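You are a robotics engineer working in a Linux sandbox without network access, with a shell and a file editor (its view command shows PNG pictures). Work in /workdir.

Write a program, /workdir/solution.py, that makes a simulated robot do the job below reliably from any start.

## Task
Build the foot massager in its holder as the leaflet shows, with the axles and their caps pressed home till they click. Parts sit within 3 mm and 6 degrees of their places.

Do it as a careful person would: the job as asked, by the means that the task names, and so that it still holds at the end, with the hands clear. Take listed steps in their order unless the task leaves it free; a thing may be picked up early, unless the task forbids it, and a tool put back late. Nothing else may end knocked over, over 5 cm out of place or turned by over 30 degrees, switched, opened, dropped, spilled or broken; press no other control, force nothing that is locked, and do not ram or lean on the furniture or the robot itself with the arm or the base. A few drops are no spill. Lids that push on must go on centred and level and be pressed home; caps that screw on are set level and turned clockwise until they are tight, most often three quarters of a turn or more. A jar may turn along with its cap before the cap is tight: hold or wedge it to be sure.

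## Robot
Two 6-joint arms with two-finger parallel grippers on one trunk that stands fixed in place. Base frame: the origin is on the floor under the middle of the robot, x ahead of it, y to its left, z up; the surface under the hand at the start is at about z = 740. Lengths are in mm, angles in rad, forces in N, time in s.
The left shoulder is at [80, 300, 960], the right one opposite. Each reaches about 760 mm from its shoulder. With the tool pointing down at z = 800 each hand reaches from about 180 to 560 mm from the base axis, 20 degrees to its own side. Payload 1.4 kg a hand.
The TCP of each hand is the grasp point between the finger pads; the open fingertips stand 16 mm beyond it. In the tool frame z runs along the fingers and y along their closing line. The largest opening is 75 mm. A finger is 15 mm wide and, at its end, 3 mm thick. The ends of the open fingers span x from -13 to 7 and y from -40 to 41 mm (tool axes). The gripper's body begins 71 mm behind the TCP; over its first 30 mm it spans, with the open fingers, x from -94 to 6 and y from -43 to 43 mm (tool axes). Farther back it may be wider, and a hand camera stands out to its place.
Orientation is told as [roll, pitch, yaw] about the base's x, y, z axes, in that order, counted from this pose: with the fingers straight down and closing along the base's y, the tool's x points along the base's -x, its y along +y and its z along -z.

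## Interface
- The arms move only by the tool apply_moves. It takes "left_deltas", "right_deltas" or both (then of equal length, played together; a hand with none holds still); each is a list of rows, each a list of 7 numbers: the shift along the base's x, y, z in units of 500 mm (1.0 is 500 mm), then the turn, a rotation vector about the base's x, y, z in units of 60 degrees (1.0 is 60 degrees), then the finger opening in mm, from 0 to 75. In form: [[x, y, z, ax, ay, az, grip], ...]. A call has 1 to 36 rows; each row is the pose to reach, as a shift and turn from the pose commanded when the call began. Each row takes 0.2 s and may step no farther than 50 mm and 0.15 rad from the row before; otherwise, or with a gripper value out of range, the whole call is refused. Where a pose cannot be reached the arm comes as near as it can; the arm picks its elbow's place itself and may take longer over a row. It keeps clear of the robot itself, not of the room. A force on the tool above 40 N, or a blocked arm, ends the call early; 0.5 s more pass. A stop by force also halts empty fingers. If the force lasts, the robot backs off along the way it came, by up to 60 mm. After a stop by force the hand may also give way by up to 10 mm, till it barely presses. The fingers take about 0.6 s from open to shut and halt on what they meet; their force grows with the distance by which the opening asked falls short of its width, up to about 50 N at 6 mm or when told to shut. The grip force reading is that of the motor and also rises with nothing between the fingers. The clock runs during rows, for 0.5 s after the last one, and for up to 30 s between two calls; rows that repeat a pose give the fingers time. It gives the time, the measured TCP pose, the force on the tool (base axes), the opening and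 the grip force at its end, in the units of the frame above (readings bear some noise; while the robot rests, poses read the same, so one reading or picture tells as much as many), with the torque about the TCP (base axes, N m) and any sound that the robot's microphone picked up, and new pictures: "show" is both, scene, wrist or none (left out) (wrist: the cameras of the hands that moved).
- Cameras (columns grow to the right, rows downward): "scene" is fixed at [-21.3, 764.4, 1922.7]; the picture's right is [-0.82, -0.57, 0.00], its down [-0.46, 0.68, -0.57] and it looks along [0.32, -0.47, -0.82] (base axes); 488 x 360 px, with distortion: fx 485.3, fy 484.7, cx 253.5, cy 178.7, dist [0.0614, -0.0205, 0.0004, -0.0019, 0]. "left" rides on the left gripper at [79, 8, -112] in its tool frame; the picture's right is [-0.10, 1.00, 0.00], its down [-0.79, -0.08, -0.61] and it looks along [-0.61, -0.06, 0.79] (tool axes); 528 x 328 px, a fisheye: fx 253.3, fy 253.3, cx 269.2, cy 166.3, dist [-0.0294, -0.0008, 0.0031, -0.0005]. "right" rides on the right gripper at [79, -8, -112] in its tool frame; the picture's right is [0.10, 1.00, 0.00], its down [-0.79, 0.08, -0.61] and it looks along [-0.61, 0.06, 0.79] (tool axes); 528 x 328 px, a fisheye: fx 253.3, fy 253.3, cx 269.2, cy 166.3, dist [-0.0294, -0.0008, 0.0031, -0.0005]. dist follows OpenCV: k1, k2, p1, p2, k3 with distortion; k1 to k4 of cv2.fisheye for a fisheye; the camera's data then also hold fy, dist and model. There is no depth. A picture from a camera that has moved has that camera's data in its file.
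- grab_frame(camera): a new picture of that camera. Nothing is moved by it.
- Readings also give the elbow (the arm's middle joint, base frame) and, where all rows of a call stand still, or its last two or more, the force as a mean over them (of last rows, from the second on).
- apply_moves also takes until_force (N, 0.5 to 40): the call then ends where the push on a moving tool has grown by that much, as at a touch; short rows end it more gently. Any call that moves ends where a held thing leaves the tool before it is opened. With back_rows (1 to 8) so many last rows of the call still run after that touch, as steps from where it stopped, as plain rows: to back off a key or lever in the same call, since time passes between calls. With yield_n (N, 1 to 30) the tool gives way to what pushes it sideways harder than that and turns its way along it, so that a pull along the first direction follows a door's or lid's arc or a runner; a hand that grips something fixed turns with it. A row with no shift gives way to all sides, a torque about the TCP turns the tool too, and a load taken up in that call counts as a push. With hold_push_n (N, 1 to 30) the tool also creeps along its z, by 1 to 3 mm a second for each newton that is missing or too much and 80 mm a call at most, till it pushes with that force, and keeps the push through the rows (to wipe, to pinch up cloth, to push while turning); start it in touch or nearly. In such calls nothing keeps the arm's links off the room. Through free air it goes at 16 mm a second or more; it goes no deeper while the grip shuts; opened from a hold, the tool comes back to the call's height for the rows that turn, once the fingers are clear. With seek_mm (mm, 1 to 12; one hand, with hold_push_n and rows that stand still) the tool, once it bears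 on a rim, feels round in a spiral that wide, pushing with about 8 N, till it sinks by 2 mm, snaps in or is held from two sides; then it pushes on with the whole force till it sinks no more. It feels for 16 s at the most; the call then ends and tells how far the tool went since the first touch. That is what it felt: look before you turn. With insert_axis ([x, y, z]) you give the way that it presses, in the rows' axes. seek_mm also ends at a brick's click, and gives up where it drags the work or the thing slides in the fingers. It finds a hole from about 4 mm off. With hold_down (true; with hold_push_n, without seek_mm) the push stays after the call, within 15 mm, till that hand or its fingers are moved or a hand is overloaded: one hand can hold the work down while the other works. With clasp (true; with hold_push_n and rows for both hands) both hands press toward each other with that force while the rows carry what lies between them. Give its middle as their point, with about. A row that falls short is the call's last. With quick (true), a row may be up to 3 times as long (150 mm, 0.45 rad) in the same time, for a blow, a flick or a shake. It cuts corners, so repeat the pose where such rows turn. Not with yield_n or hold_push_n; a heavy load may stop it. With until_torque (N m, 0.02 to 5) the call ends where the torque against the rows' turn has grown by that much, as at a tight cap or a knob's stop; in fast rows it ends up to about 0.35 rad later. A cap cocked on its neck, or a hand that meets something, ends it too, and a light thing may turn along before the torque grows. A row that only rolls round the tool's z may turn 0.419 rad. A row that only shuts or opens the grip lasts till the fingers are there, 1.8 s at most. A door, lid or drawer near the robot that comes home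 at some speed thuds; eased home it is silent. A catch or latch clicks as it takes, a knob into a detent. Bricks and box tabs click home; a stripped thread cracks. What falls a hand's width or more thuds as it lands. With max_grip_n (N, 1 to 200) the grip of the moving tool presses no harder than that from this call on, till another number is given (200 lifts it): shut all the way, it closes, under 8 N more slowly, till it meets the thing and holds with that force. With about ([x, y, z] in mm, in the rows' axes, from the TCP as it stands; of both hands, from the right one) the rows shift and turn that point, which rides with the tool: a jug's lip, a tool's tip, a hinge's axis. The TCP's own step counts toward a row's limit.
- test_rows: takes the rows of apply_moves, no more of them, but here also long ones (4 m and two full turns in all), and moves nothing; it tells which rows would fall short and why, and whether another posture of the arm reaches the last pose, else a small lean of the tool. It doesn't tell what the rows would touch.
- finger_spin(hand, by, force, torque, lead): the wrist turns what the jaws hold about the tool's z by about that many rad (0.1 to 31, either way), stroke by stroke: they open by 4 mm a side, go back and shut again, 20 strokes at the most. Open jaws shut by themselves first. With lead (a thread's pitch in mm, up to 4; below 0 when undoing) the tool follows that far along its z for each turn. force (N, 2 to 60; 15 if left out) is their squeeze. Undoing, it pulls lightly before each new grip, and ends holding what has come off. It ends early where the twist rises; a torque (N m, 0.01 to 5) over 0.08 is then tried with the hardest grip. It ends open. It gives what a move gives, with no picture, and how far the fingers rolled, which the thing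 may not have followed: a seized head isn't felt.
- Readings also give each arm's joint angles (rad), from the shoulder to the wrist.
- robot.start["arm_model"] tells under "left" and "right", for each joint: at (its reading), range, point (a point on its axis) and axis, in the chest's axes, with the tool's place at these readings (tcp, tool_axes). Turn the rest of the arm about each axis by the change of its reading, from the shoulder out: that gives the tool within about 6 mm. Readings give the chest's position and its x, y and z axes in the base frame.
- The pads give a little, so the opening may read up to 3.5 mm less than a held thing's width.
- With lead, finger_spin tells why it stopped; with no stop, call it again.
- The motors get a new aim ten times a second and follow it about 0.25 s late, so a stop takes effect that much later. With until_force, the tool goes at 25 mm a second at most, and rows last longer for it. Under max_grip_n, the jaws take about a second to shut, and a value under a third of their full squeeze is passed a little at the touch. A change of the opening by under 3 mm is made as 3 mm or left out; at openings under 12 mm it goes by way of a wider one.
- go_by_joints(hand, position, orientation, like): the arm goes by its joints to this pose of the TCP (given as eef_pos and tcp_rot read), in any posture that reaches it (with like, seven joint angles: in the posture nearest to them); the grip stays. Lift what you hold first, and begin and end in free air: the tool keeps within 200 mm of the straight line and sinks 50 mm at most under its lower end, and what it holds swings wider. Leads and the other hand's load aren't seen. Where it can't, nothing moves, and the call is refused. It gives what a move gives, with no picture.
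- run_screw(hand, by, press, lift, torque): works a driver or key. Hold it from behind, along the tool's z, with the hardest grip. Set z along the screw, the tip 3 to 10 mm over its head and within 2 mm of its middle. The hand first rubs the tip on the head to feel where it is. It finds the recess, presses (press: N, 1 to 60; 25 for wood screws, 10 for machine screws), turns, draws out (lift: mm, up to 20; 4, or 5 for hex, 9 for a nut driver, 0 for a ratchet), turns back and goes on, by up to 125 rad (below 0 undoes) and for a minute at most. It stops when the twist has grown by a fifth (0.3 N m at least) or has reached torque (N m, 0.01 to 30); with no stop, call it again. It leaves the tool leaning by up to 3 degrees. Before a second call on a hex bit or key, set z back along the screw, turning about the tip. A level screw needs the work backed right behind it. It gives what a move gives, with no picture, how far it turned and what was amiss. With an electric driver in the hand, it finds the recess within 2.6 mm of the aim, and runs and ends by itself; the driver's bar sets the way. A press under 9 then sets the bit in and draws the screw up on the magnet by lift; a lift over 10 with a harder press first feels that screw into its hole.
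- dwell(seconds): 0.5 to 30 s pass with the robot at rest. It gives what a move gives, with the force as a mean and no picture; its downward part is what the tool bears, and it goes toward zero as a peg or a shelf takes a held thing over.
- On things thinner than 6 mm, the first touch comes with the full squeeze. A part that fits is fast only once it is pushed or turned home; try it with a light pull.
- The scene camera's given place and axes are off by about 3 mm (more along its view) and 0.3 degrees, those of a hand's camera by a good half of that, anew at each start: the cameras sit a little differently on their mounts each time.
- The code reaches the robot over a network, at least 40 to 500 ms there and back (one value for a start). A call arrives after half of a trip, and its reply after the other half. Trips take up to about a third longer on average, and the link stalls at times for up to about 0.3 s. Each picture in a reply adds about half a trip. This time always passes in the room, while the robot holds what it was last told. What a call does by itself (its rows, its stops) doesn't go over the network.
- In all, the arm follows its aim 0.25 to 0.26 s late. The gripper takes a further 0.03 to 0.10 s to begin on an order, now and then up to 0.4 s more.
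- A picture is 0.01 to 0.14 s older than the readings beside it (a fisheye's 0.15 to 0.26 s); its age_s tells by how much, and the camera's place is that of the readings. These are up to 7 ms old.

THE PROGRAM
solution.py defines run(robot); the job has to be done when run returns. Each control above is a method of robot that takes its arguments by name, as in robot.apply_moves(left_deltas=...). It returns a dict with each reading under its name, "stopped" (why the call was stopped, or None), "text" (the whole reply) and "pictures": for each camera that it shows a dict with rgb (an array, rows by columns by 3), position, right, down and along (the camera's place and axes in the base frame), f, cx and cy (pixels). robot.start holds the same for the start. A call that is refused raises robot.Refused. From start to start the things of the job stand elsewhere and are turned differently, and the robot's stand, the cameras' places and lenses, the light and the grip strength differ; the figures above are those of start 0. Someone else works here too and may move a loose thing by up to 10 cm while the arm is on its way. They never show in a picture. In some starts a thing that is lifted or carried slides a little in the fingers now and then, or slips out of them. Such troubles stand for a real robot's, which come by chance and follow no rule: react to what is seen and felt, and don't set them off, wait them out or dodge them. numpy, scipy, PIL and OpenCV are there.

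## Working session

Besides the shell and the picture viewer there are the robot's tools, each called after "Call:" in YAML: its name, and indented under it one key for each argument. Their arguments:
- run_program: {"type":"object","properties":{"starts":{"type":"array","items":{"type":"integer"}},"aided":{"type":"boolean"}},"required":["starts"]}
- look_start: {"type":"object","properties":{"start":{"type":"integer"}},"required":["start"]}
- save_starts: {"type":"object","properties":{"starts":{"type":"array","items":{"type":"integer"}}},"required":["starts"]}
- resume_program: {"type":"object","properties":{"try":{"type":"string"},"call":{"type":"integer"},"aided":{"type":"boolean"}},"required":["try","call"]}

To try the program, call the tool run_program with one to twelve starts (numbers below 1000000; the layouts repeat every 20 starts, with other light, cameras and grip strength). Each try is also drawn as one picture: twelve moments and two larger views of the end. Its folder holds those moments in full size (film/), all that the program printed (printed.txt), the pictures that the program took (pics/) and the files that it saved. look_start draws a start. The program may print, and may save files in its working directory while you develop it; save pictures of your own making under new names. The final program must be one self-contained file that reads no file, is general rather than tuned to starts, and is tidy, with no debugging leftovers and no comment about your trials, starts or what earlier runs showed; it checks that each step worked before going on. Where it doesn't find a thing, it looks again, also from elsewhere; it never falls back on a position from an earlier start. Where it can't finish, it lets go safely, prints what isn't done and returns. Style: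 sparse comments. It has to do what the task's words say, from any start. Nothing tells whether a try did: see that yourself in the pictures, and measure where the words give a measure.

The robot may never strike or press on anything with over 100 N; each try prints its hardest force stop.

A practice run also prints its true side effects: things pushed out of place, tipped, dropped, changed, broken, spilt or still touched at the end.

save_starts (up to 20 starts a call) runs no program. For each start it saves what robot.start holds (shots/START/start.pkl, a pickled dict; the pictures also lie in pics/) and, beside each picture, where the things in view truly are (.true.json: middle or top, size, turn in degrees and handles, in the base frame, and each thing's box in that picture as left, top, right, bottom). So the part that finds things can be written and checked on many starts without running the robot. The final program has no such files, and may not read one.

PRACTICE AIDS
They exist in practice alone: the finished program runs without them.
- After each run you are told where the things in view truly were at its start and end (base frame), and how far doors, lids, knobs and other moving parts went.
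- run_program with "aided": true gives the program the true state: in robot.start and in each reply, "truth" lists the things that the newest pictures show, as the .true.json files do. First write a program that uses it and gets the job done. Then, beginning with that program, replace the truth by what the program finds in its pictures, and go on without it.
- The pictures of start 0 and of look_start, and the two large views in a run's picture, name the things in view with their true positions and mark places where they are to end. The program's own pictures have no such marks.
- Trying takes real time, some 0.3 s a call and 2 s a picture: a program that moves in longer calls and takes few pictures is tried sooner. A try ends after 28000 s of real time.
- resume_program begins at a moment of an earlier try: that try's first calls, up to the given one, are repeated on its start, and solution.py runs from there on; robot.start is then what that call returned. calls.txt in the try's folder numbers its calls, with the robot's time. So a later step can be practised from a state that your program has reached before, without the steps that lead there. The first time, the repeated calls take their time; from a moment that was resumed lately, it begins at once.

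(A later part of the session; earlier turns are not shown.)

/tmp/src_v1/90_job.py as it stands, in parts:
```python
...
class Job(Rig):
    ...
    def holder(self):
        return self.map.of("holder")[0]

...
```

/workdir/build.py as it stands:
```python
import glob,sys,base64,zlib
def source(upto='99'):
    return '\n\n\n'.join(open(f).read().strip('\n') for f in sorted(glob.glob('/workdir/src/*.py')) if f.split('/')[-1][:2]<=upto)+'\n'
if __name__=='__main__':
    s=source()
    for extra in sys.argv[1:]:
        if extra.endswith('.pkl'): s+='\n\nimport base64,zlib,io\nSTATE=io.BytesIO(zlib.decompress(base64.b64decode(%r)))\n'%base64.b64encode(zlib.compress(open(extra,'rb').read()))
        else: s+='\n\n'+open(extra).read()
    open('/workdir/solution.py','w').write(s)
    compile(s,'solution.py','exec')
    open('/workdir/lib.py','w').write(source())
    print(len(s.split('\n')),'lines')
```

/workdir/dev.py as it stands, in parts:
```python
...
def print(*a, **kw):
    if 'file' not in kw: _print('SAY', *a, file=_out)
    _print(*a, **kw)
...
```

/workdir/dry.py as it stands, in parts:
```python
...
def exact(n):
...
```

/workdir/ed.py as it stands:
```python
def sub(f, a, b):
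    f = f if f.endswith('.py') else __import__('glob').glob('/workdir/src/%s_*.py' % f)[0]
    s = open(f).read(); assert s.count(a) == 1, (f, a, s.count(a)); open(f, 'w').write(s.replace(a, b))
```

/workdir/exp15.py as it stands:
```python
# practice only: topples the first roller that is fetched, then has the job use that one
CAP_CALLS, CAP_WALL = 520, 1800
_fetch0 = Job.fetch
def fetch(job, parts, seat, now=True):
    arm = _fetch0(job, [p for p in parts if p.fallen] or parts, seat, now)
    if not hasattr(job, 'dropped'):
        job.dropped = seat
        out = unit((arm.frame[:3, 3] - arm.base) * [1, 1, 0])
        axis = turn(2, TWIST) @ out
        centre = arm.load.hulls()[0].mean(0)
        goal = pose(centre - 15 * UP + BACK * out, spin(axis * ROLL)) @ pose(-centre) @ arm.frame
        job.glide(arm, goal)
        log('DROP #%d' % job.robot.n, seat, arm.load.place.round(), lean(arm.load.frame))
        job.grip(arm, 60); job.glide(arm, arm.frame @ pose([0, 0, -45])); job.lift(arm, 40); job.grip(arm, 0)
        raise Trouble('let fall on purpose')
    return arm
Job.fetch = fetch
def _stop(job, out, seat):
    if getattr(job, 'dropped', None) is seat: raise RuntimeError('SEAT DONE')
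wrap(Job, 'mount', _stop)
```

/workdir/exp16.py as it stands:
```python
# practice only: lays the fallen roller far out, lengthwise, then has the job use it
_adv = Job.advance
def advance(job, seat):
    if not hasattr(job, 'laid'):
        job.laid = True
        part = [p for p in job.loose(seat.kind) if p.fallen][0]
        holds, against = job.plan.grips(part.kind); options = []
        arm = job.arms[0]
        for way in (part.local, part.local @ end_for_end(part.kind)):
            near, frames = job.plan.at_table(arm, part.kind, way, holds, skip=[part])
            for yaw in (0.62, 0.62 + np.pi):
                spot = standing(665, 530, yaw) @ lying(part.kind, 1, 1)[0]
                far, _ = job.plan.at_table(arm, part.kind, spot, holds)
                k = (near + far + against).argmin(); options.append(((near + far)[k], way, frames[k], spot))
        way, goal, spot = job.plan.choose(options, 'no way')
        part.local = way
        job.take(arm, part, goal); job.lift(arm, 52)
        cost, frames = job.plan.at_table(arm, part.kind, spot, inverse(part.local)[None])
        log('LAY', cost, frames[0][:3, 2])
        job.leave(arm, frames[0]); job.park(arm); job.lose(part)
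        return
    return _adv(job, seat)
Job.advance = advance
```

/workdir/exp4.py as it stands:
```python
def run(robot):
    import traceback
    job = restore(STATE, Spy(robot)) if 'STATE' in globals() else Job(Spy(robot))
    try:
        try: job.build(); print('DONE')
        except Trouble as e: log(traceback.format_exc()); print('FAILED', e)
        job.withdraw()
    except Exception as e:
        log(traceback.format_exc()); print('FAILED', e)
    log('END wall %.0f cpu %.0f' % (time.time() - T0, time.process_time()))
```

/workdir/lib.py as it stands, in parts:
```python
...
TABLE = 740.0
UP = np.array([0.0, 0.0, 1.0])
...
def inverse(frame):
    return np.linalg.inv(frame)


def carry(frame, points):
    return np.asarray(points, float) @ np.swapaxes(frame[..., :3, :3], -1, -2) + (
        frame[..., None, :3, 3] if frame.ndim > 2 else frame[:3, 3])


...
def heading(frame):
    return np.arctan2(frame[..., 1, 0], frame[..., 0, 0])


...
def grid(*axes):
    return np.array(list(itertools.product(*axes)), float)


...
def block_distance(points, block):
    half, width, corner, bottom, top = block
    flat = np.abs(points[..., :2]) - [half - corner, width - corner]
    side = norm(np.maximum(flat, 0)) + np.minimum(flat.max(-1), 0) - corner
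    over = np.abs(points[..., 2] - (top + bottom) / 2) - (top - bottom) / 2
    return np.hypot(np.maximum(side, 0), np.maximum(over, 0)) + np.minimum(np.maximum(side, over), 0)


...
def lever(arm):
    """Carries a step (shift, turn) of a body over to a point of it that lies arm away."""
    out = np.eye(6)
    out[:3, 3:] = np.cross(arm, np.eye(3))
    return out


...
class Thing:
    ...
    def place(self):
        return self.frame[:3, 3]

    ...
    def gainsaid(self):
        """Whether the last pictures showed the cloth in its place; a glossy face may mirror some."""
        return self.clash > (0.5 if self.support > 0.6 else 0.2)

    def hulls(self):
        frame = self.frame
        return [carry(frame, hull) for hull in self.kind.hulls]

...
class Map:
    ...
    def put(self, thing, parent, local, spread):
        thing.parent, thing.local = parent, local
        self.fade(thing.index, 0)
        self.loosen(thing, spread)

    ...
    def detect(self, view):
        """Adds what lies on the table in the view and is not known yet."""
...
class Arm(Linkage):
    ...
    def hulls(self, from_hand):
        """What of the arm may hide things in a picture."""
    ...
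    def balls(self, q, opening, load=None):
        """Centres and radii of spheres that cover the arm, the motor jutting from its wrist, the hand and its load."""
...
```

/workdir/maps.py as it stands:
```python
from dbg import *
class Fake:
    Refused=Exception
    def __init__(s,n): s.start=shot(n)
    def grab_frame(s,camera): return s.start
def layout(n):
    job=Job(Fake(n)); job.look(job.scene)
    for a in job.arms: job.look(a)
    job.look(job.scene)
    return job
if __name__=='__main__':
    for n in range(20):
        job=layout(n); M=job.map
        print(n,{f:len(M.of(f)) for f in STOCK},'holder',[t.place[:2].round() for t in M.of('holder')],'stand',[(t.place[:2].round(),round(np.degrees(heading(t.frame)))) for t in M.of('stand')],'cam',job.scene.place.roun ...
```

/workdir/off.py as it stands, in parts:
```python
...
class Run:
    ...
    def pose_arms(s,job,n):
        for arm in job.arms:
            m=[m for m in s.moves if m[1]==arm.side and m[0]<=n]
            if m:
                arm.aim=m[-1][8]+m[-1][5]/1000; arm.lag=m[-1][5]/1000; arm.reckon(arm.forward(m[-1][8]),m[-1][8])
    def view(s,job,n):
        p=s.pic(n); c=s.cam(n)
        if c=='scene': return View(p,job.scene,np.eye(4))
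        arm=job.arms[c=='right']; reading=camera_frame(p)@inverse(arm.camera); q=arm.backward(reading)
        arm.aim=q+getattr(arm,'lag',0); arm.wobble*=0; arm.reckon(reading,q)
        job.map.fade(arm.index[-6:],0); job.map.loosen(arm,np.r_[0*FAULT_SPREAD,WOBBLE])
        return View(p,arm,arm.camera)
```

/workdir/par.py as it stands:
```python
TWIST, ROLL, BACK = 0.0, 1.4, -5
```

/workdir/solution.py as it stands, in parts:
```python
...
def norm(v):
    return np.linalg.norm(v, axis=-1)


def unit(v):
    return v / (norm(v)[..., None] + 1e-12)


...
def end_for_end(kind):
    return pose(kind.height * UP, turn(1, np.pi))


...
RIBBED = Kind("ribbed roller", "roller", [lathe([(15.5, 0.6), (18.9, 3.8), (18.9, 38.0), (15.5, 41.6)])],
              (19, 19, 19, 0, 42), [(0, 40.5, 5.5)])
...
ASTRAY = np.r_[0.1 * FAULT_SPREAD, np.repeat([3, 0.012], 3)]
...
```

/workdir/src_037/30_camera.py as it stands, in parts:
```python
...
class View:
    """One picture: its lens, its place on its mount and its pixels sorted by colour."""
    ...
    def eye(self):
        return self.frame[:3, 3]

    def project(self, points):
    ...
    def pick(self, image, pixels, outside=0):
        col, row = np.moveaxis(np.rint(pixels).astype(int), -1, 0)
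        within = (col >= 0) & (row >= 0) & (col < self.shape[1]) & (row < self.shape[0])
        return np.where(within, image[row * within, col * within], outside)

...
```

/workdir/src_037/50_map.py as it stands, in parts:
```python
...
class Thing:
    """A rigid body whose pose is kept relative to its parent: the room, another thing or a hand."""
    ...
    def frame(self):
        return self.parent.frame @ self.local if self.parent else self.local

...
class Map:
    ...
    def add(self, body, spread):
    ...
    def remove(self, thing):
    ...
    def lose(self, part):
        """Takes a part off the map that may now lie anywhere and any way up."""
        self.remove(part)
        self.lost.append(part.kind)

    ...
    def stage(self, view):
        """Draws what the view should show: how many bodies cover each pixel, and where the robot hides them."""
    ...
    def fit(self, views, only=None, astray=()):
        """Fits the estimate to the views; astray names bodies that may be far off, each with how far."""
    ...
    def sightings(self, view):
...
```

```bash
cd /workdir && cat src/30_camera.py | sed -n 1,100p; cat > t24.py <<'E'
from dry import *
ims=[]
for n in range(20):
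    job=exact(n); st=pickle.load(open('shots/%d/start.pkl'%n,'rb'))
    v=View(st['pictures']['scene'],job.scene,np.eye(4))
    P=grid(np.arange(1000,-1,-8),np.arange(1000,-1001,-8),(TABLE,))
    px=v.project(P); im=np.stack([v.pick(v.rgb[...,k],px) for k in (2,1,0)],-1).reshape(126,251,3).astype(np.uint8).copy()
    cv2.rectangle(im,((1000-435)//8,(1000-560)//8),((1000+435)//8,(1000-245)//8),(0,0,255),1)
    cv2.putText(im,'%d %d'%(n,job.holder.place[1]),(2,12),0,.4,(0,255,0),1); ims.append(im)
cv2.imwrite('v/m.png',np.vstack([np.hstack(ims[i:i+5]) for i in range(0,20,5)]))
E
python3 t24.py
```

```text
def outline(hull, eye, spacing):
    """Points along the contour of a convex body seen from eye, and the outward directions there."""
    rays = hull - eye
    along = unit(rays.mean(0))
    u = unit(np.cross(along, [0.3, 0.5, 0.81]))
    flat = rays @ np.c_[u, np.cross(along, u)] / np.maximum(rays @ along, 1)[:, None]
    order = cv2.convexHull((flat * 1000).astype(np.float32), returnPoints=False)[:, 0]
    order = np.r_[order, order[0]]
    way = np.r_[0, np.cumsum(norm(np.diff(unit(rays[order]), axis=0)))]
    marks = np.linspace(0, way[-1], max(10, int(way[-1] / spacing)), endpoint=False)

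    def at(s):
        return np.stack([np.interp(s % way[-1], way, hull[order, k]) for k in range(3)], 1)

    points = at(marks)
    outward = unit(np.cross(at(marks + 0.003) - at(marks - 0.003), points - eye))
    return points, outward * np.sign(np.sum(outward * (points - hull.mean(0))))


class View:
    """One picture: its lens, its place on its mount and its pixels sorted by colour."""

    def __init__(self, picture, mount, offset):
        self.mount, self.offset, self.frame = mount, offset, None
        self.focal = np.array([picture["f"], picture.get("fy", picture["f"])])
        self.centre = np.array([picture["cx"], picture["cy"]])
        self.dist = np.r_[picture.get("dist", []), np.zeros(5)]
        self.fisheye = picture.get("model") == "fisheye"
        rgb = np.asarray(picture["rgb"], np.float32)
        self.shape = rgb.shape[:2]
        cloth = rgb[rgb[..., 2] > rgb[..., 0] + 4]
        cloth = np.median(cloth, 0) if len(cloth) > 2000 else np.array([76.0, 88.0, 101.0])
        balance = np.array([66.0, 86.0, 106.0]) / cloth
        self.rgb = rgb * np.clip(balance / balance[1], [0.78, 1, 1], [1, 1, 1.2]).astype(np.float32)
        self.light = self.rgb.mean(2)
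        self.warmth = self.rgb[..., 0] - self.rgb[..., 2]
        red, green, blue = cv2.split(cv2.GaussianBlur(self.rgb, (0, 0), 0.7))
        warm = (red - blue) / (red + blue + 12)
        rows, cols = np.indices(self.shape)
        self.valid = np.hypot(cols - self.centre[0], rows - self.centre[1]) < (262 if self.fisheye else 1e4)
        glare = rgb[..., 0] > 190
        self.blue = (warm < -0.09) & ~glare & self.valid
        self.wood = (warm > 0.11) & self.valid
        self.red = self.wood & (red - green > 0.25 * (red + green + 12))
        self.cloth = np.median(self.light[self.blue]) if self.blue.any() else cloth[1]
        self.white = ~self.blue & (warm < 0.15) & (green > 0.9 * cloth[1]) & self.valid

    @property
    def eye(self):
        return self.frame[:3, 3]

    def project(self, points):
        v = (points - self.eye) @ self.frame[:3, :3]
        k = self.dist
        if self.fisheye:
            r = np.hypot(v[..., 0], v[..., 1]) + 1e-9
            t = np.minimum(np.arctan2(r, v[..., 2]), 1.6)
            s = t * t
            flat = v[..., :2] * (t * (1 + s * (k[0] + s * (k[1] + s * (k[2] + s * k[3])))) / r)[..., None]
        else:
            x, y = np.moveaxis(np.clip(v[..., :2] / np.maximum(v[..., 2:], 1), -1.2, 1.2), -1, 0)
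            s = x * x + y * y
            g = 1 + s * (k[0] + s * (k[1] + s * k[4]))
            flat = np.stack([x * g + 2 * k[2] * x * y + k[3] * (s + 2 * x * x),
                             y * g + 2 * k[3] * x * y + k[2] * (s + 2 * y * y)], -1)
        return flat * self.focal + self.centre

    def rays(self, pixels):
        aim = np.array(pixels, float)
        for _ in range(4):
            flat = (aim - self.centre) / self.focal
            t = norm(flat)[..., None] + 1e-9
            rays = np.concatenate([flat * np.sin(t) / t, np.cos(t)] if self.fisheye else [flat, t / t], -1)
            rays = rays @ self.frame[:3, :3].T
            aim += pixels - self.project(self.eye + 100 * rays)
        return rays

    def on_plane(self, pixels, z):
        rays = self.rays(pixels)
        return self.eye + rays * (z - self.eye[2]) / np.minimum(rays[..., 2:], -1e-3)

    def shelf(self):
        coarse = np.stack(np.meshgrid(np.arange(3.5, self.shape[1], 8), np.arange(3.5, self.shape[0], 8)), -1)
        hidden = cv2.dilate(shelved(self.eye, self.rays(coarse)).astype(np.uint8), np.ones((2, 2)))
        return cv2.resize(hidden, self.shape[::-1], interpolation=cv2.INTER_NEAREST)

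    def pick(self, image, pixels, outside=0):
        col, row = np.moveaxis(np.rint(pixels).astype(int), -1, 0)
        within = (col >= 0) & (row >= 0) & (col < self.shape[1]) & (row < self.shape[0])
        return np.where(within, image[row * within, col * within], outside)

    @staticmethod
    def smooth(image, pixels):
        pixels = pixels.astype(np.float32)
        return cv2.remap(image, pixels[..., 0], pixels[..., 1], cv2.INTER_LINEAR, borderMode=cv2.BORDER_REPLICATE)

    def covers(self, hull):
        middle = hull.mean(0)
        size = norm(hull - middle).max() / norm(middle - self.eye) * self.focal[0] * 1.3
        if unit(middle - self.eye) @ self.frame[:3, 2] < 0.05:Traceback (most recent call last):
  File "/workdir/t24.py", line 7, in <module>
    px=v.project(P); im=np.stack([v.pick(v.rgb[...,k],px) for k in (2,1,0)],-1).reshape(126,251,3).astype(np.uint8).copy()
  File "lib.py", line 272, in project
    v = (points - self.eye) @ self.frame[:3, :3]
                  ^^^^^^^^
  File "lib.py", line 269, in eye
    return self.frame[:3, 3]
           ~~~~~~~~~~^^^^^^^
TypeError: 'NoneType' object is not subscriptable
```

View /workdir/v/m.png

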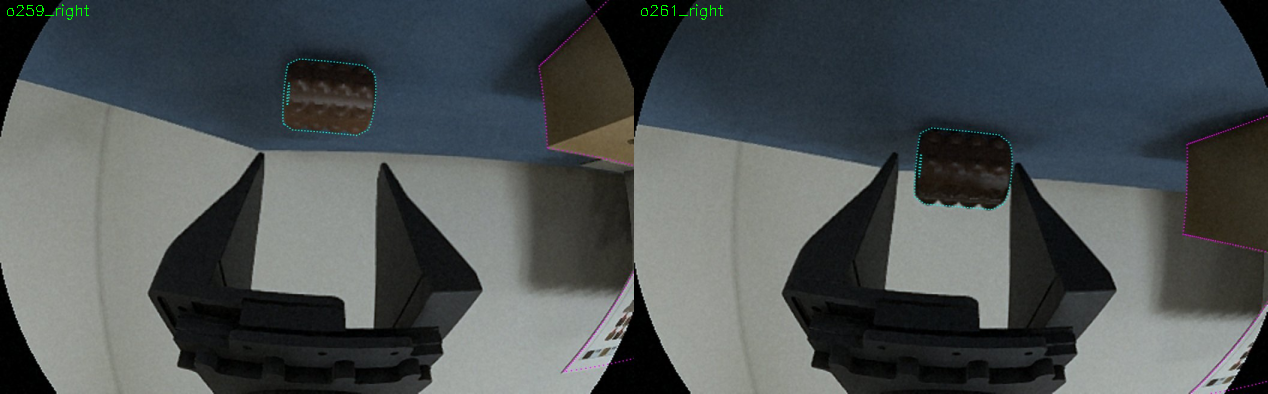

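```bash
cd /workdir && sed -i 's/job.scene,np.eye(4))/job.scene,np.eye(4)); v.frame=job.scene.frame/' t24.py && python3 t24.py
```

```text
(no output)
```

View /workdir/v/m.png

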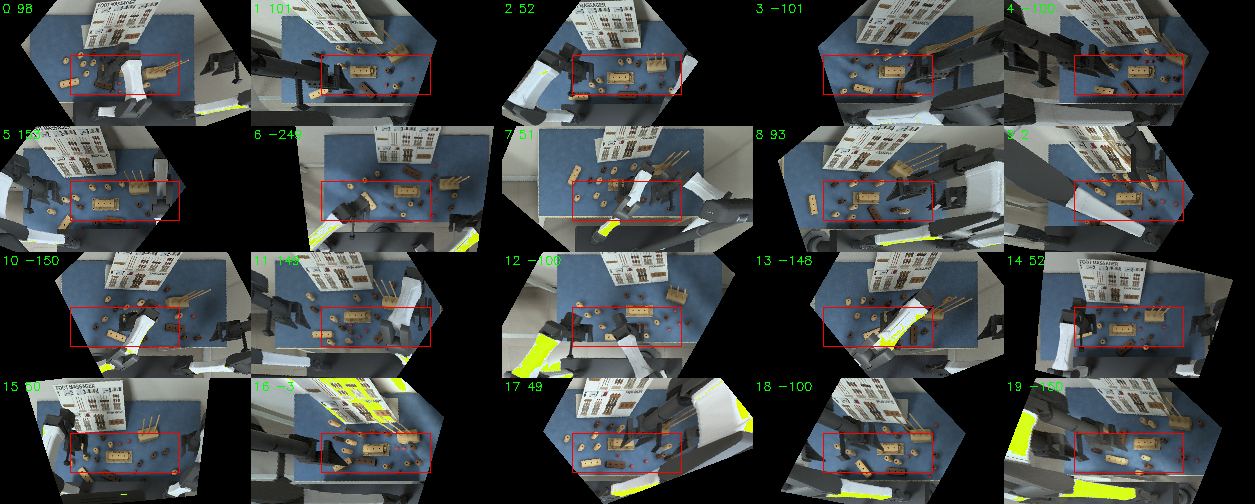

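```bash
cd /workdir && cat > t25.py <<'E'
from dry import *
for n in range(20):
    job=exact(n); st=pickle.load(open('shots/%d/start.pkl'%n,'rb'))
    v=View(st['pictures']['scene'],job.scene,np.eye(4)); v.frame=job.scene.frame
    xs,ys=np.arange(0,1000,4),np.arange(-1000,1001,4)
    P=grid(xs,ys,(TABLE,)); b=v.pick(v.blue,v.project(P)).reshape(len(xs),len(ys)).astype(np.uint8)
    b=cv2.morphologyEx(b,cv2.MORPH_OPEN,np.ones((7,7)))
    X,Y=xs[b.sum(1)>12],ys[b.sum(0)>12]; h=job.holder.place
    near=min(t.hulls()[0][:,0].min() for t in job.map.things)
    print(n,h[:2].round(),round(np.degrees(heading(job.holder.frame))),'x',X.min(),round(X.min()-h[0]),round(X.max()-h[0]),'y',round(Y.min()-h[1]),round(Y.max()-h[1]),'nearest part',round(near-h[0]))
E
python3 t25.py; grep -h "RELAY leave" runs/0[23]*/log.txt /dev/null | wc -l; grep "RELAY leave" runs/0[23]*_start{6,7,12,26,27,32,46,47,52}/log.txt 2>/dev/null | cut -c1-80
```

```text
0 [438.  98.] 90 x 192 -246 446 y -642 662 nearest part -213
1 [430. 101.] 90 x 184 -246 442 y -569 655 nearest part -231
2 [379.  53.] 90 x 132 -247 449 y -509 659 nearest part -183
3 [ 428. -101.] 90 x 188 -240 448 y -651 573 nearest part -223
4 [ 427. -100.] 90 x 180 -247 441 y -524 656 nearest part -206
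5 [377. 154.] 90 x 152 -225 443 y -618 662 nearest part -236
6 [ 481. -249.] 90 x 232 -249 447 y -647 665 nearest part -204
7 [535.  52.] 90 x 288 -247 441 y -656 652 nearest part -215
8 [429.  94.] 90 x 188 -241 443 y -634 658 nearest part -241
9 [426.   3.] 90 x 200 -226 426 y -499 645 nearest part -253
10 [ 487. -151.] 90 x 240 -247 445 y -653 659 nearest part -211
11 [485. 150.] 90 x 240 -245 447 y -654 658 nearest part -234
12 [ 529. -101.] 90 x 284 -245 451 y -651 665 nearest part -235
13 [ 486. -148.] 90 x 0 -486 438 y -644 656 nearest part -228
14 [380.  53.] 90 x 140 -240 448 y -649 659 nearest part -206
15 [378.  51.] 90 x 176 -202 438 y -647 653 nearest part -229
16 [429.  -3.] 90 x 180 -249 447 y -525 663 nearest part -184
17 [476.  50.] 90 x 228 -248 436 y -610 606 nearest part -191
18 [ 434. -101.] 90 x 188 -246 450 y -579 661 nearest part -236
19 [ 481. -150.] 90 x 232 -249 443 y -574 666 nearest part -255
16
runs/039_start52/log.txt:RELAY leave [ 305. -150.  740.]
```

```bash
cd /workdir && python3 - <<'E'
from ed import sub
sub('80', """    def spots(self, kind):
""", '''    def inset(self, points):
        """How far points lie within the edges of the table, to which the holder is screwed."""
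        return ([346, 655] - np.abs(points[:, :2] - self.rig.holder.place[:2] - [99, 0])).min(1)

    def spots(self, kind):
''')
sub('80', """(TABLE + 10,))
        room = np.min(""", """(TABLE + 10,))
        places = places[self.inset(places) > 36]
        room = np.min(""")
sub('80', """                if all((block_distance(carry(inverse(thing.frame) @ frame, balls[:, :3]), thing.kind.block)
                        - balls[:, 3]).min() > 14 for thing in things):
                    found.append(frame)
""", """                centres = carry(frame, balls[:, :3])
                free = ((block_distance(carry(inverse(thing.frame), centres), thing.kind.block) - balls[:, 3]).min() > 14
                        for thing in things)
                if self.inset(centres).min() > 0 and all(free):
                    found.append(frame)
""")
E
awk 'length>120{print FILENAME": "FNR}' src/*.py; python3 build.py; (python3 dry.py 0 1 2 3 4 5 6 7 8 9 > /tmp/d1.txt 2>&1 &) ; timeout 560 python3 dry.py 10 11 12 13 14 15 16 17 18 19 > /tmp/d2.txt 2>&1; sleep 5; cat /tmp/d1.txt /tmp/d2.txt
```

```text
src/80_plan.py: 171
2197 lines
0  S[502. 104.]l[380. -75.] l l l | l l l | l l r | r | l l r | l l l | l | l1 l1 r1 | 29s
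1  l l r1(36) | l l l | l l r | l | l l l | l r l | l | l1 r1 l1 | 18s
2  S[308.   0.]l[455. 405.] l l r | r l l | r r r | l | l l l | r l r | r<-2> | l1 r1 ? | 26s
3  r r r | l r r | l r r | l<3>l | r r r | l r l | l | r1 r1 r1 | 21s
4  S[ 507. -138.]r[365. 120.] r r r | r l r | l l r | r | r l l | l r r | r | r1 l1 r1 | 24s
5  l l l | l l l | l r l | r | l l r | l l r | l | l1 l3 ? | 21s
6  r r r | r r r | r r r | r>l | r r r | r r r | r>l | r1 r1 r1 | 22s
7  r4(24) r3(28) r3(30) | l l r | l l r | l>r | l l r | l r r | l>r | l1 l1 r1 | 26s
8  l l r | l l r | l l l | l1 | l l l | l l r | l | l1 l1 r1 | 18s
10  S[ 581. -113.]r[290. 210.] r r r | r r r | r r r | r1 | r r r | l r r | r1 | r1 r1 r1 | 24s
11  S[613. 141.]l[560. 360.] l l l | l l l | l l l | l1 | l l r | l r r | l1 | l1 l1 l1 | 25s
12  r1(36) r1(36) r | r r r | r r r | r>l | r l r | l l l | r>l | r1 r1 r1 | 20s
13  r r r | r r r | r r r | r1 | r r r | l l r | r | r1 r1 r1 | 16s
14  l l r | r l l | r l l | r | l l r | r l l | l | l1 r1 r1 | 20s
15  l l r | l l l | l l r | l | l l r | r rl l | l1 | r1 l1 l1 | 29s
16  l r r | l r l | l l l | l | r l r | l r l | l | l1 r1 l1 | 19s
17  l l r1(36) | l l l | l l r | r | l l r | l r r | r | l1 l1 r1 | 16s
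18  r r r | r l r | r l r | l | r r r | l r r | ll | r1 r1 r3 | 26s
19  S[ 643. -144.]r[275. 210.] r r r | r r r | r r r | r1 | l r r | l r r | r | r1 r1 r1 | 24s
```

```bash
cd /workdir && tail -1 /tmp/d1.txt; python3 - <<'E'
from ed import sub
sub('80', """                free = ((block_distance(carry(inverse(thing.frame), centres), thing.kind.block) - balls[:, 3]).min() > 14
                        for thing in things)
                if self.inset(centres).min() > 0 and all(free):
""", """                gaps = (block_distance(carry(inverse(thing.frame), centres), thing.kind.block) for thing in things)
                if self.inset(centres).min() > 0 and all(np.all(each > balls[:, 3] + 14) for each in gaps):
""")
E
awk 'length>120{print FILENAME": "FNR}' src/*.py; sed -i 's/standing(665, 530, yaw)/standing(700, 380, yaw)/; s/(0.62, 0.62 + np.pi)/(0.3, 0.3 + np.pi)/' exp16.py; python3 build.py dev.py runs/042_start59/state0275.pkl par.py exp15.py exp16.py exp4.py
```

```text
8  l l r | l l r | l l l | l1 | l l l | l l r | l | l1 l1 r1 | 18s
2409 lines
```

Call:
resume_program:
  try: "042_start59"
  call: 275

```text
start 59: the program ran to its end; ended at 854 s after 159 calls; force stops 0; side effects: none; picture: runs/044_start59/film.png
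truly, at the start (base frame, mm): ribbed roller middle [244.0, -112.0, 761.0], turned 70.0 degrees; knobbed roller middle [496.0, -292.0, 761.0], turned 179.0 degrees; ribbed roller middle [579.0, 158.0, 761.0], turned -9.0 degrees; knobbed roller middle [295.0, -178.0, 761.0], turned 174.0 degrees; ribbed roller middle [484.0, 129.0, 761.0], turned -81.0 degrees; knobbed roller middle [413.0, 222.0, 761.0], turned 63.0 degrees; middle rail middle [513.0, 44.0, 747.0], turned -11.0 degrees; knobbed roller middle [628.0, -578.0, 761.0], turned 128.0 degrees; ribbed roller middle [359.0, -157.0, 761.0], turned -34.0 degrees; knobbed roller middle [364.0, -452.0, 761.0], turned -92.0 degrees; ribbed roller middle [619.0, -206.0, 761.0], turned -17.0 degrees; knobbed roller middle [585.0, 235.0, 761.0], turned -54.0 degrees; ribbed roller middle [643.0, -144.0, 761.0], turned -80.0 degrees; end board middle [345.0, 83.0, 749.0], turned -102.0 degrees; wooden axle middle [639.0, -377.0, 860.0], turned -98.0 degrees; wooden axle middle [632.0, -424.0, 860.0], turned -98.0 degrees
truly, at the end (base frame, mm): ribbed roller middle [244.0, -112.0, 761.0], turned 70.0 degrees; knobbed roller middle [496.0, -292.0, 761.0], turned 179.0 degrees; ribbed roller middle [579.0, 158.0, 761.0], turned -9.0 degrees; knobbed roller middle [295.0, -178.0, 761.0], turned 174.0 degrees; ribbed roller middle [478.0, -103.0, 786.0], turned -72.0 degrees; knobbed roller middle [413.0, 222.0, 761.0], turned 63.0 degrees; middle rail middle [513.0, 44.0, 747.0], turned -11.0 degrees; knobbed roller middle [694.0, 63.0, 758.0], turned 140.0 degrees; ribbed roller middle [359.0, -157.0, 761.0], turned -34.0 degrees; knobbed roller middle [480.0, -151.0, 785.0], turned 62.0 degrees; ribbed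 roller middle [480.0, -197.0, 785.0], turned -19.0 degrees; knobbed roller middle [585.0, 235.0, 761.0], turned -54.0 degrees; ribbed roller middle [643.0, -144.0, 761.0], turned -80.0 degrees; end board middle [345.0, 83.0, 749.0], turned -102.0 degrees; wooden axle middle [475.0, -99.0, 862.0], turned -75.0 degrees; wooden axle middle [480.0, -151.0, 862.0], turned 55.0 degrees
Trying again: the left arm was held back.
Trying again: the knobbed roller is not where it was.
FAILED SEAT DONE
```

```bash
cd /workdir && grep -v "registered\|^ *File\|^    \|settle\|look #" runs/044_start59/log.txt | cut -c1-150 | head -40
```

```text
  width 37.2 in hand [ 16.91  -3.52 -14.79] [-0.68 -0.05  0.73] 0.39
LAY [0.11] [ 0.69  0.25 -0.68]
CHECKPOINT 295 clock 602.0 wall 38 cpu 2
  MAP #296  +kno[677. 373.][0.96 0.29 0.  ]0.83
  MAP #299  +kno[696. 381.][-0.  0.  1.]0.41
PLAN #299 the knobbed roller at 42 mm over hole 3 left [696. 381. 740.] [ 0.76  0.05 -0.64]
  width 36.9 in hand [18.8  -5.09 20.8 ] [-0.76  0.06 -0.65] 0.25
  dipped #323 [-4.6 -5.8  1.9] [-4.3 -6. ] F [-5.1  4.4  1.1]
  dipped #350 [-4.1 -3.4  2.1] [-9.8 -9.6] F [-3.7  3.   3.9]
  dipped #360 [-2.9 -4.7  2. ] [-12.4 -15.3] F [-5.4  5.   3.1]
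SAY Trying again: the left arm was held back.
CHECKPOINT 368 clock 717.9 wall 187 cpu 12
RELAY leave [485. 150. 740.]
CHECKPOINT 388 clock 762.7 wall 251 cpu 22
PLAN #389 the knobbed roller at 42 mm over hole 3 left [478. 152. 740.] [ 0.61 -0.46 -0.64]
  MAP #391  +kno[465. 139.][ 0.52  0.86 -0.  ]0.55 -kno[477. 148.]
SAY Trying again: the knobbed roller is not where it was.
CHECKPOINT 393 clock 774.6 wall 259 cpu 23
  MAP #398  +kno[467. 137.][ 0.52  0.85 -0.  ]0.58
PLAN #398 the knobbed roller at 42 mm over hole 3 left [489. 173. 759.] [ 0.2   0.33 -0.92]
  width 36.9 in hand [21.93 -4.53 13.4 ] [-0.92  0.   -0.4 ] 0.73
  dipped #426 [ -1.   -0.6 -19. ] [-11.4 -11.7] F [-2.3  2.6  0.7]
  trued #432 6 [0.8 0.9] F [ 2.1 -1.8  0.4]
   #433 ['heard: thud']
Traceback (most recent call last):
RuntimeError: SEAT DONE

SAY FAILED SEAT DONE
END wall 345 cpu 29
```

```bash
cd /workdir; cp -r src src_044; sed -n 1,190p src/50_map.py; python3 mont.py v/m.png 2 0.6 runs/044_start59/o299_left.jpg runs/044_start59/o303_left.jpg $(ls runs/044_start59/o42[0-5]*.jpg runs/044_start59/o41*.jpg | tail -2); grep -c . /dev/null; grep -n "MAP.*+\(kno\|rib\)[^ ]*\( *[-0-9.]*\)*\]\[" runs/*/log.txt | cut -c1-140
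```

```text
def lever(arm):
    """Carries a step (shift, turn) of a body over to a point of it that lies arm away."""
    out = np.eye(6)
    out[:3, 3:] = np.cross(arm, np.eye(3))
    return out


def search(score, covariance, first=3000):
    """The step with the best score, by rounds of ever narrower draws."""
    draw = np.random.default_rng(1)
    root = np.linalg.cholesky(covariance + 1e-12 * np.eye(len(covariance)))
    steps = np.zeros((1, len(root)))
    for count, scale in ((first, 1.2), (600, 0.35), (400, 0.18), (300, 0.09), (200, 0.05)):
        tries = steps[draw.integers(len(steps), size=count)] + scale * draw.normal(size=(count, len(root)))
        steps = np.vstack([steps, tries])
        worth = score(steps @ root.T) - 0.004 * norm(steps) ** 2
        steps = steps[np.argsort(-worth)[:12]]
    return root @ steps[0], worth.max()


class Thing:
    """A rigid body whose pose is kept relative to its parent: the room, another thing or a hand."""

    def __init__(self, kind, local, parent=None):
        self.kind, self.local, self.parent = kind, local, parent
        self.index, self.shade, self.support, self.clash = None, 0.0, 0.0, 0.0
        self.seen, self.shown, self.strikes, self.tries = 0, 0, 0, 0
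        self.fallen, self.examined = False, False

    @property
    def frame(self):
        return self.parent.frame @ self.local if self.parent else self.local

    @property
    def place(self):
        return self.frame[:3, 3]

    @property
    def gainsaid(self):
        """Whether the last pictures showed the cloth in its place; a glossy face may mirror some."""
        return self.clash > (0.5 if self.support > 0.6 else 0.2)

    def hulls(self):
        frame = self.frame
        return [carry(frame, hull) for hull in self.kind.hulls]

    def nudge(self, step):
        self.local = bump(self.local, step)

    def slope(self, size):
        rows = np.eye(size)[self.index]
        if self.parent:
            base = self.parent.frame
            rows = np.kron(np.eye(2), base[:3, :3]) @ rows + lever(self.place - base[:3, 3]) @ self.parent.slope(size)
        return rows


class Map:
    """The things, the scene camera and the faults of the arms, estimated together from outlines in pictures."""

    def __init__(self):
        self.bodies, self.things, self.arms, self.doubt = [], [], [], np.zeros((0, 0))
        self.racked, self.stand_heading, self.lost = [-1, 0, 1], 0.0, []

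    def add(self, body, spread):
        body.index = len(self.doubt) + np.arange(len(spread))
        self.doubt = np.pad(self.doubt, (0, len(spread)))
        self.loosen(body, spread)
        self.bodies.append(body)
        if getattr(body, "kind", None):
            self.things.append(body)
        return body

    def remove(self, thing):
        children = [other for other in self.things if other.parent is thing]
        if thing.kind is STAND:
            self.racked, self.stand_heading = self.slots(thing), heading(thing.frame)
        for child in children:
            self.remove(child)
        keep = np.setdiff1d(np.arange(len(self.doubt)), thing.index)
        self.doubt = self.doubt[np.ix_(keep, keep)]
        self.bodies.remove(thing)
        self.things.remove(thing)
        for body in self.bodies:
            body.index = np.searchsorted(keep, body.index)

    def slots(self, stand):
        return [round(axle.local[0, 3] / STAND_PITCH) for axle in self.things if axle.parent is stand]

    def rack(self, stand, slot):
        return self.add(Thing(AXLE, pose([slot * STAND_PITCH, 0, 8]), stand), [0.7, 0.7, 0.2, 0.015, 0.015, 0])

    def lose(self, part):
        """Takes a part off the map that may now lie anywhere and any way up."""
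        self.remove(part)
        self.lost.append(part.kind)

    def loosen(self, body, spread):
        """Adds doubt about a body: a spread for each of its numbers, or rows of numbers that vary together."""
        modes = np.diag(spread) if np.ndim(spread) == 1 else spread
        self.doubt[np.ix_(body.index, body.index)] += modes.T @ modes

    def fade(self, index, share):
        self.doubt[index] *= share
        self.doubt[:, index] *= share

    def put(self, thing, parent, local, spread):
        thing.parent, thing.local = parent, local
        self.fade(thing.index, 0)
        self.loosen(thing, spread)

    def hand_over(self, thing, parent):
        size, frame = len(self.doubt), thing.frame
        before = thing.slope(size)
        thing.parent, thing.local = parent, inverse(parent.frame) @ frame if parent else frame
        after = thing.slope(size)
        own = after[:, thing.index].copy()
        after[:, thing.index] = 0
        change = np.eye(size)
        change[thing.index] = own.T @ (before - after)
        self.doubt = change @ self.doubt @ change.T

    def of(self, family):
        return [thing for thing in self.things if thing.kind.family == family]

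    def relative(self, body, other):
        """How the pose of body as seen from other depends on the estimate."""
        size = len(self.doubt)
        return body.slope(size) - lever(body.frame[:3, 3] - other.frame[:3, 3]) @ other.slope(size)

    def nudge(self, step):
        for body in self.bodies:
            body.nudge(step[body.index])

    def stage(self, view):
        """Draws what the view should show: how many bodies cover each pixel, and where the robot hides them."""
        view.frame = view.mount.frame @ view.offset
        view.things = [thing for thing in self.things if view.covers(thing.hulls()[0])]
        view.crowd, view.robot = np.zeros(view.shape, np.uint8), view.shelf()
        for thing in view.things:
            for hull in thing.hulls() if thing.kind is not LEAFLET else ():
                layer = np.zeros(view.shape, np.uint8)
                view.paint(layer, hull, 1)
                view.crowd += layer
        for arm in self.arms:
            for hull in arm.hulls(arm is view.mount):
                if view.covers(hull):
                    view.paint(view.robot, hull, 1, grow=2)

    def contour(self, view, thing):
        """The open points of the thing's outline and holes with their outward directions, in space and in pixels."""
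        frame, held = thing.frame, thing.parent is view.mount
        parts = [(hull, thing.kind.colour) for hull in thing.hulls()]
        if unit(view.eye - thing.place) @ frame[:3, 2] > 0.35:
            parts += [(carry(frame, hole), "hole") for hole in thing.kind.holes]
        for hull, look in parts:
            points, outward = outline(hull, view.eye, (1.5 if look == "hole" else 3.0) / view.focal[0])
            pixels = view.project(points)
            normals = unit(view.project(points + 0.1 * outward) - pixels)
            inner, outer = pixels - 2 * normals, pixels + 2.5 * normals
            clear = view.pick(view.valid, inner) & view.pick(view.valid, outer) > 0
            clear &= held | (view.pick(view.robot, pixels) == 0)
            if look == "hole":
                clear &= held | (view.pick(view.crowd, pixels) <= len(thing.kind.hulls))
                clear &= np.ptp(pixels, axis=0).max() > 6
            else:
                clear &= (view.pick(view.crowd, outer) == 0) & (view.pick(view.crowd, inner) <= 1)
            if clear.sum() > 3:
                yield look, points[clear], outward[clear], pixels[clear], normals[clear]

    def vagueness(self, mount):
        """How the pose of a camera's mount beside the holder depends on the estimate, and its covariance."""
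        holders = self.of("holder")
        rows = self.relative(mount, holders[0]) if holders else mount.slope(len(self.doubt))
        return rows, rows @ self.doubt @ rows.T

    def probes(self, view, things):
        """Points just inside and just outside the open outlines, more of them where these bend."""
        pairs = [np.zeros((2, 0, 3))]
        for thing in things:
            margin = min(0.02 * norm(thing.place - view.eye), thing.kind.block[1] / 2)
            for look, points, outward, _, normals in self.contour(view, thing):
                way = np.cumsum(0.1 + np.minimum(norm(normals - np.roll(normals, 1, 0)), 0.8))
                some = np.searchsorted(way, np.linspace(0, way[-1], max(int(way[-1] / 0.6), 12)))
                if look in ("wood", "red"):
                    pairs.append([points[some] + side * margin * outward[some] for side in (-1, 1)])
        return np.concatenate(pairs, 1)

    def register(self, views, body, spread):
        """Searches for a hand or a thing that is too far off for outlines to be traced; gives rows and their step."""
0
runs/029_start37/log.txt:184:  MAP #299  +rib[439. 427.][-0.52  0.85  0.  ]1.00
runs/029_start37/log.txt:186:  MAP #302  +rib[427. 446.][-0.  0.  1.]0.99
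runs/029_start38/log.txt:347:  MAP #657  +kno[ 534. -188.][-0.34  0.94 -0.  ]1.00
runs/029_start38/log.txt:349:  MAP #661  +kno[ 526. -167.][-0. -0.  1.]0.72
runs/029_start39/log.txt:266:  MAP #434  +rib[ 228. -170.][ 0.24  0.97 -0.  ]0.94
runs/029_start39/log.txt:290:  MAP #482  +rib[ 228. -170.][ 0.25  0.97 -0.  ]0.94
runs/029_start39/log.txt:311:  MAP #515  +rib[ 229. -168.][0.24 0.97 0.  ]0.98
runs/029_start49/log.txt:340:  MAP #566  +rib[284. 252.][0.08 1.   0.  ]1.00
runs/029_start49/log.txt:342:  MAP #570  +rib[284. 252.][0.09 1.   0.  ]0.98
runs/029_start56/log.txt:461:  MAP #866  +rib[433. 253.][0.42 0.91 0.  ]0.58 +rib[564. 406.]
runs/029_start56/log.txt:464:  MAP #870  +rib[468. 318.][-0.83  0.56  0.  ]0.83 +rib[448. 272.] -rib[564. 406.] -rib[446. 321.]
runs/029_start56/log.txt:487:  MAP #905  +rib[597.   5.][0.07 1.   0.  ]0.47
runs/029_start56/log.txt:489:  MAP #909  +rib[586.  12.][ 0.82  0.58 -0.  ]0.86
runs/031_start47/log.txt:131:  MAP #231  +kno[ 381. -173.][ 0.27  0.96 -0.  ]1.00 +cap[ 366. -195.]
runs/031_start47/log.txt:133:  MAP #235  +kno[ 379. -172.][ 0.3   0.95 -0.  ]0.58 -cap[ 378. -181.]
runs/040_start59/log.txt:14:  MAP #252  +kno[ 599. -563.][ 0.7   0.72 -0.  ]0.94
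runs/040_start59/log.txt:16:  MAP #256  +kno[ 612. -549.][-0.  0.  1.]0.75
runs/041_start59/log.txt:14:  MAP #251  +kno[ 649. -630.][ 0.41  0.91 -0.  ]1.00
runs/041_start59/log.txt:16:  MAP #254  +kno[ 650. -630.][0.38 0.93 0.  ]0.73
runs/042_start59/log.txt:3:  MAP #251  +kno[ 648. -629.][ 0.44  0.9  -0.  ]1.00
runs/042_start59/log.txt:5:  MAP #254  +kno[ 651. -629.][0.38 0.93 0.  ]0.58
runs/044_start59/log.txt:12:  MAP #296  +kno[677. 373.][0.96 0.29 0.  ]0.83
runs/044_start59/log.txt:14:  MAP #299  +kno[696. 381.][-0.  0.  1.]0.41
runs/044_start59/log.txt:65:  MAP #391  +kno[465. 139.][ 0.52  0.86 -0.  ]0.55 -kno[477. 148.]
runs/044_start59/log.txt:70:  MAP #398  +kno[467. 137.][ 0.52  0.85 -0.  ]0.58
```

View /workdir/v/m.png

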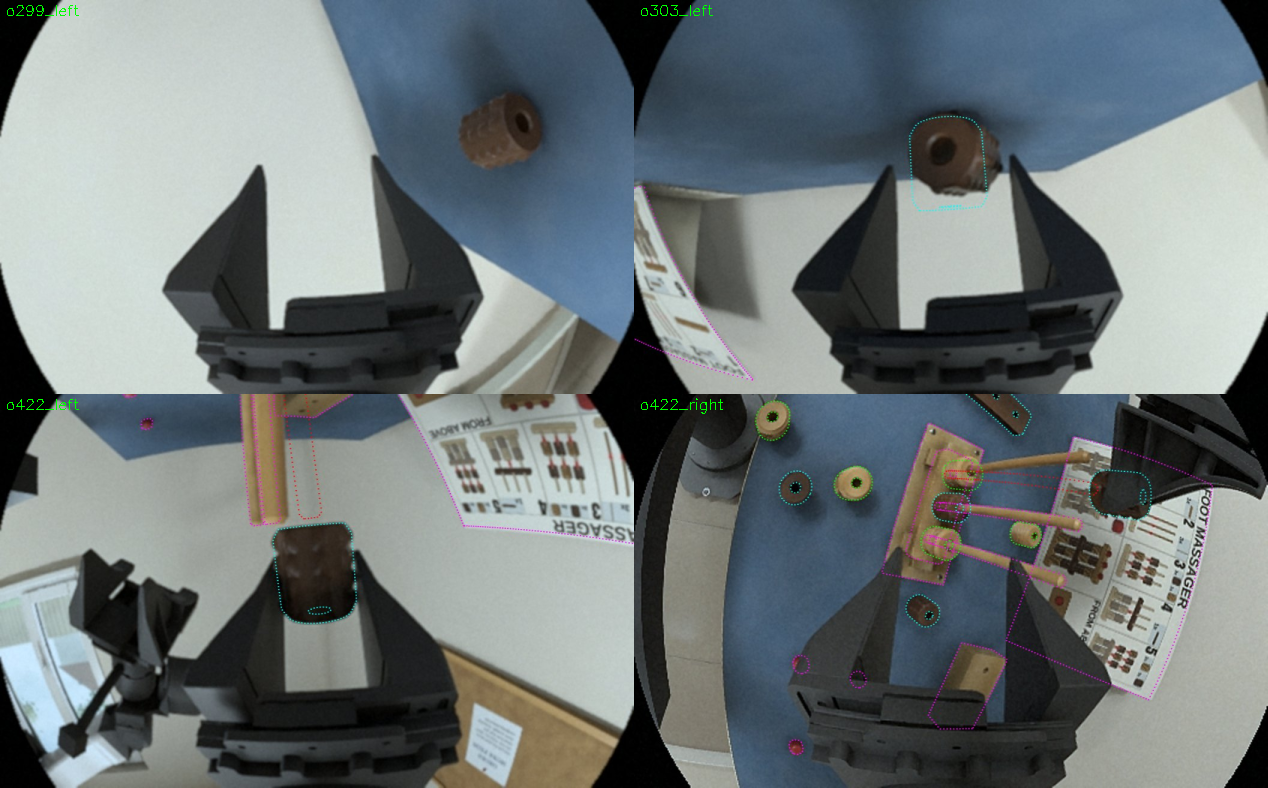

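```bash
cd /workdir; sed -n 190,216p src/50_map.py; python3 build.py >/dev/null; cp final_037.py solution.py; cat > t26.py <<'E'
from off import *
CASES=[(29,37,302,(427,446)),(29,38,661,(526,-167)),(29,49,570,(284,252)),(29,56,909,(586,12)),(31,47,235,(379,-172)),(40,59,256,(612,-549)),(41,59,254,(650,-630)),(44,59,299,(696,381)),(44,59,398,(467,137))]
def prepare(run,start,n,at):
    R=Run(run,start); job=R.job(n); M=job.map
    for t in list(M.things):
        if t.kind.family=='roller' and not t.parent and norm(t.place[:2]-at)<45: M.lose(t)
    R.pose_arms(job,n); v=R.view(job,n); M.fit([v],astray=[(v.mount,ASTRAY)])
    return job,M,v
if __name__=='__main__':
  for case in CASES:
    job,M,v=prepare(*case); M.stage(v)
    S=sorted([s for s in M.sightings(v) if s[1] is RIBBED and norm(s[2][:2,3]-case[3])<45],key=lambda s:-s[0])[:8]
    out=[]
    for w,kind,f in S:
        if unit(v.eye-f[:3,3])@f[:3,2]<0: f=f@end_for_end(kind)
        t=M.add(Thing(M.lost[0],f),[60,60,.15,.002,.002,.2]); M.fit([v],[t])
        z=t.frame[:3,2]; out.append('%s %.2f/%.2f'%('UP' if z[2]>.7 else '%d'%np.degrees(np.arctan2(z[1],z[0])),w,t.support)); M.remove(t)
    print(case[:3],' | '.join(out),flush=True)
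E
python3 t26.py
```

```text
        """Searches for a hand or a thing that is too far off for outlines to be traced; gives rows and their step."""
        hand, tests = body in self.arms, []
        for view in views:
            self.stage(view)
            image = view.wood.astype(np.float32) - view.blue - view.white
            things = [thing for thing in view.things
                      if (view.mount is body and thing.parent not in self.arms if hand else thing is body)]
            if things and not hand:
                own = np.zeros(view.shape, np.uint8)
                view.paint(own, body.hulls()[0], 1)
                image = 2 * view.red - np.abs(image) if body.kind is CAP else image * (view.crowd <= own)
            pairs = self.probes(view, things)
            pairs = pairs[:, np.any(view.pick(image, view.project(pairs)) != 0, 0)]
            if pairs.shape[1] > 4:
                image = cv2.GaussianBlur(image.astype(np.float32), (0, 0), 2.5)
                tests.append((view, image, pairs[:, ::pairs.shape[1] // 150 + 1]))

        def score(steps):
            moved = (body.frame @ inverse(bump(body.frame, steps)) if hand
                     else body.parent.frame @ bump(body.local, steps) @ inverse(body.frame))
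            worth = 0
            for view, image, pairs in tests:
                within, beside = (view.pick(image, view.project(carry(moved, points))) for points in pairs)
                worth += (np.minimum(within, 0) + np.maximum(within, 0) * np.maximum(-beside, 0) * 2).mean(1)
            return worth

        if not tests:
(29, 37, 302) UP 0.97/0.99 | -87 0.95/0.54 | -108 0.88/0.56 | -87 0.85/0.53 | -108 0.83/0.55 | -108 0.74/0.55 | 165 0.71/0.37 | -15 0.70/0.34
(29, 38, 661) UP 1.00/0.88 | -139 0.97/0.40 | -149 0.88/0.35 | -139 0.79/0.37 | -149 0.74/0.37 | -139 0.53/0.38 | 118 0.52/0.21
(29, 49, 570) 84 1.00/0.98 | 84 0.97/0.98 | UP 0.91/0.46 | 84 0.86/0.98 | 84 0.85/0.98 | 0 0.71/0.23 | 166 0.68/0.17 | 84 0.64/0.99
(29, 56, 909) -144 0.72/0.80 | -144 0.72/0.82 | -144 0.67/0.79 | -144 0.62/0.77 | -145 0.53/0.70
(31, 47, 235) -104 1.00/0.79 | -105 1.00/0.81 | -105 0.85/0.78 | 74 0.71/0.79 | -105 0.65/0.82 | 74 0.59/0.79
(40, 59, 256) UP 0.94/0.85 | 103 0.94/0.48 | 103 0.83/0.44 | 94 0.82/0.44 | 94 0.70/0.42 | 104 0.66/0.44 | 5 0.58/0.29 | 93 0.57/0.44
(41, 59, 254) 66 1.00/0.67 | 66 0.94/0.74 | 66 0.91/0.69 | 66 0.81/0.68 | 66 0.75/0.72 | 69 0.57/0.46 | -143 0.56/0.28 | -143 0.53/0.19
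(44, 59, 299) -158 1.00/0.87 | UP 0.97/0.40 | -158 0.91/0.89 | -158 0.81/0.89 | -158 0.56/0.88 | -158 0.54/0.88
(44, 59, 398) -121 1.00/0.76 | -120 1.00/0.78 | -120 0.98/0.76 | -120 0.76/0.76 | -120 0.72/0.80 | -119 0.52/0.64
```

```bash
cd /workdir && python3 - <<'E'
from ed import sub
sub('50', """        added = []
        for _, kind, frame in sorted(self.sightings(view), key=lambda sighting: -sighting[0]):
""", """        added, sightings = [], sorted(self.sightings(view), key=lambda sighting: -sighting[0])
        for _, kind, frame in sightings:
""")
sub('50', "added.append(self.add(thing, [60, 60, 0.15, 0.002, 0.002, 0.2]))", "added.append(self.add(thing, SIGHTED))")
sub('50', """            lost = [kind for kind in self.lost if kind.family == thing.kind.family]
""", """            lost = [kind for kind in self.lost if kind.family == thing.kind.family]
            if lost and thing.kind.family == "roller":
                self.rethink(view, thing, [frame for _, kind, frame in sightings if kind is RIBBED])
""")
sub('50', """    def restock(self, view):
""", '''    def rethink(self, view, roller, rivals):
        """Seen end on, a lying roller has the outline of an upright one; the place of its hole tells which it is."""
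        def trial(frame):
            self.put(roller, None, frame, SIGHTED)
            self.fit([view], [roller])
            return roller.support, roller.frame

        middle = RIBBED.height / 2 * UP
        rivals = [frame if (view.eye - frame[:3, 3]) @ frame[:3, 2] > 0 else frame @ end_for_end(RIBBED)
                  for frame in rivals if norm(carry(frame, middle) - carry(roller.frame, middle)) < 15]
        trial(max(map(trial, [roller.frame, *rivals[:5]]), key=lambda result: result[0])[1])

    def restock(self, view):
''')
sub('50', "def lever(arm):\n", "SIGHTED = [60, 60, 0.15, 0.002, 0.002, 0.2]\n\n\ndef lever(arm):\n")
E
awk 'length>120{print FILENAME": "FNR}' src/*.py; python3 build.py >/dev/null; cat > t27.py <<'E'
from t26 import *
for case in CASES:
    job,M,v=prepare(*case); old=list(M.things); t0=time.process_time(); M.detect(v)
    print(case[:3],[(t.kind.name[:3],t.place[:2].round().tolist(),t.frame[:3,2].round(2).tolist(),round(float(t.support),2),t.fallen) for t in M.things if t not in old],'%.1fs'%(time.process_time()-t0))
E
python3 t27.py; python3 build.py dev.py runs/044_start59/state0295.pkl par.py exp15.py exp4.py
```

```text
(29, 37, 302) [('rib', [427.0, 446.0], [-0.0, 0.0, 1.0], 0.99, True)] 1.2s
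(29, 38, 661) [('kno', [526.0, -167.0], [0.0, -0.0, 1.0], 0.88, True)] 1.5s
(29, 49, 570) [('rib', [284.0, 252.0], [0.09, 1.0, 0.0], 0.98, True)] 1.5s
(29, 56, 909) [('rib', [586.0, 12.0], [0.82, 0.57, -0.0], 0.87, True)] 1.5s
(31, 47, 235) [('kno', [380.0, -173.0], [0.26, 0.97, -0.0], 0.82, True), ('cap', [366.0, -195.0], [-0.0, -0.0, 1.0], 1.0, False)] 1.6s
(40, 59, 256) [('kno', [612.0, -548.0], [0.0, 0.0, 1.0], 0.86, True)] 1.2s
(41, 59, 254) [('kno', [651.0, -631.0], [0.4, 0.92, 0.0], 0.74, True)] 1.1s
(44, 59, 299) [('kno', [718.0, 388.0], [-0.93, -0.36, 0.0], 0.89, True)] 1.1s
(44, 59, 398) [('kno', [489.0, 173.0], [-0.51, -0.86, -0.0], 0.76, True)] 1.2s
2401 lines
```

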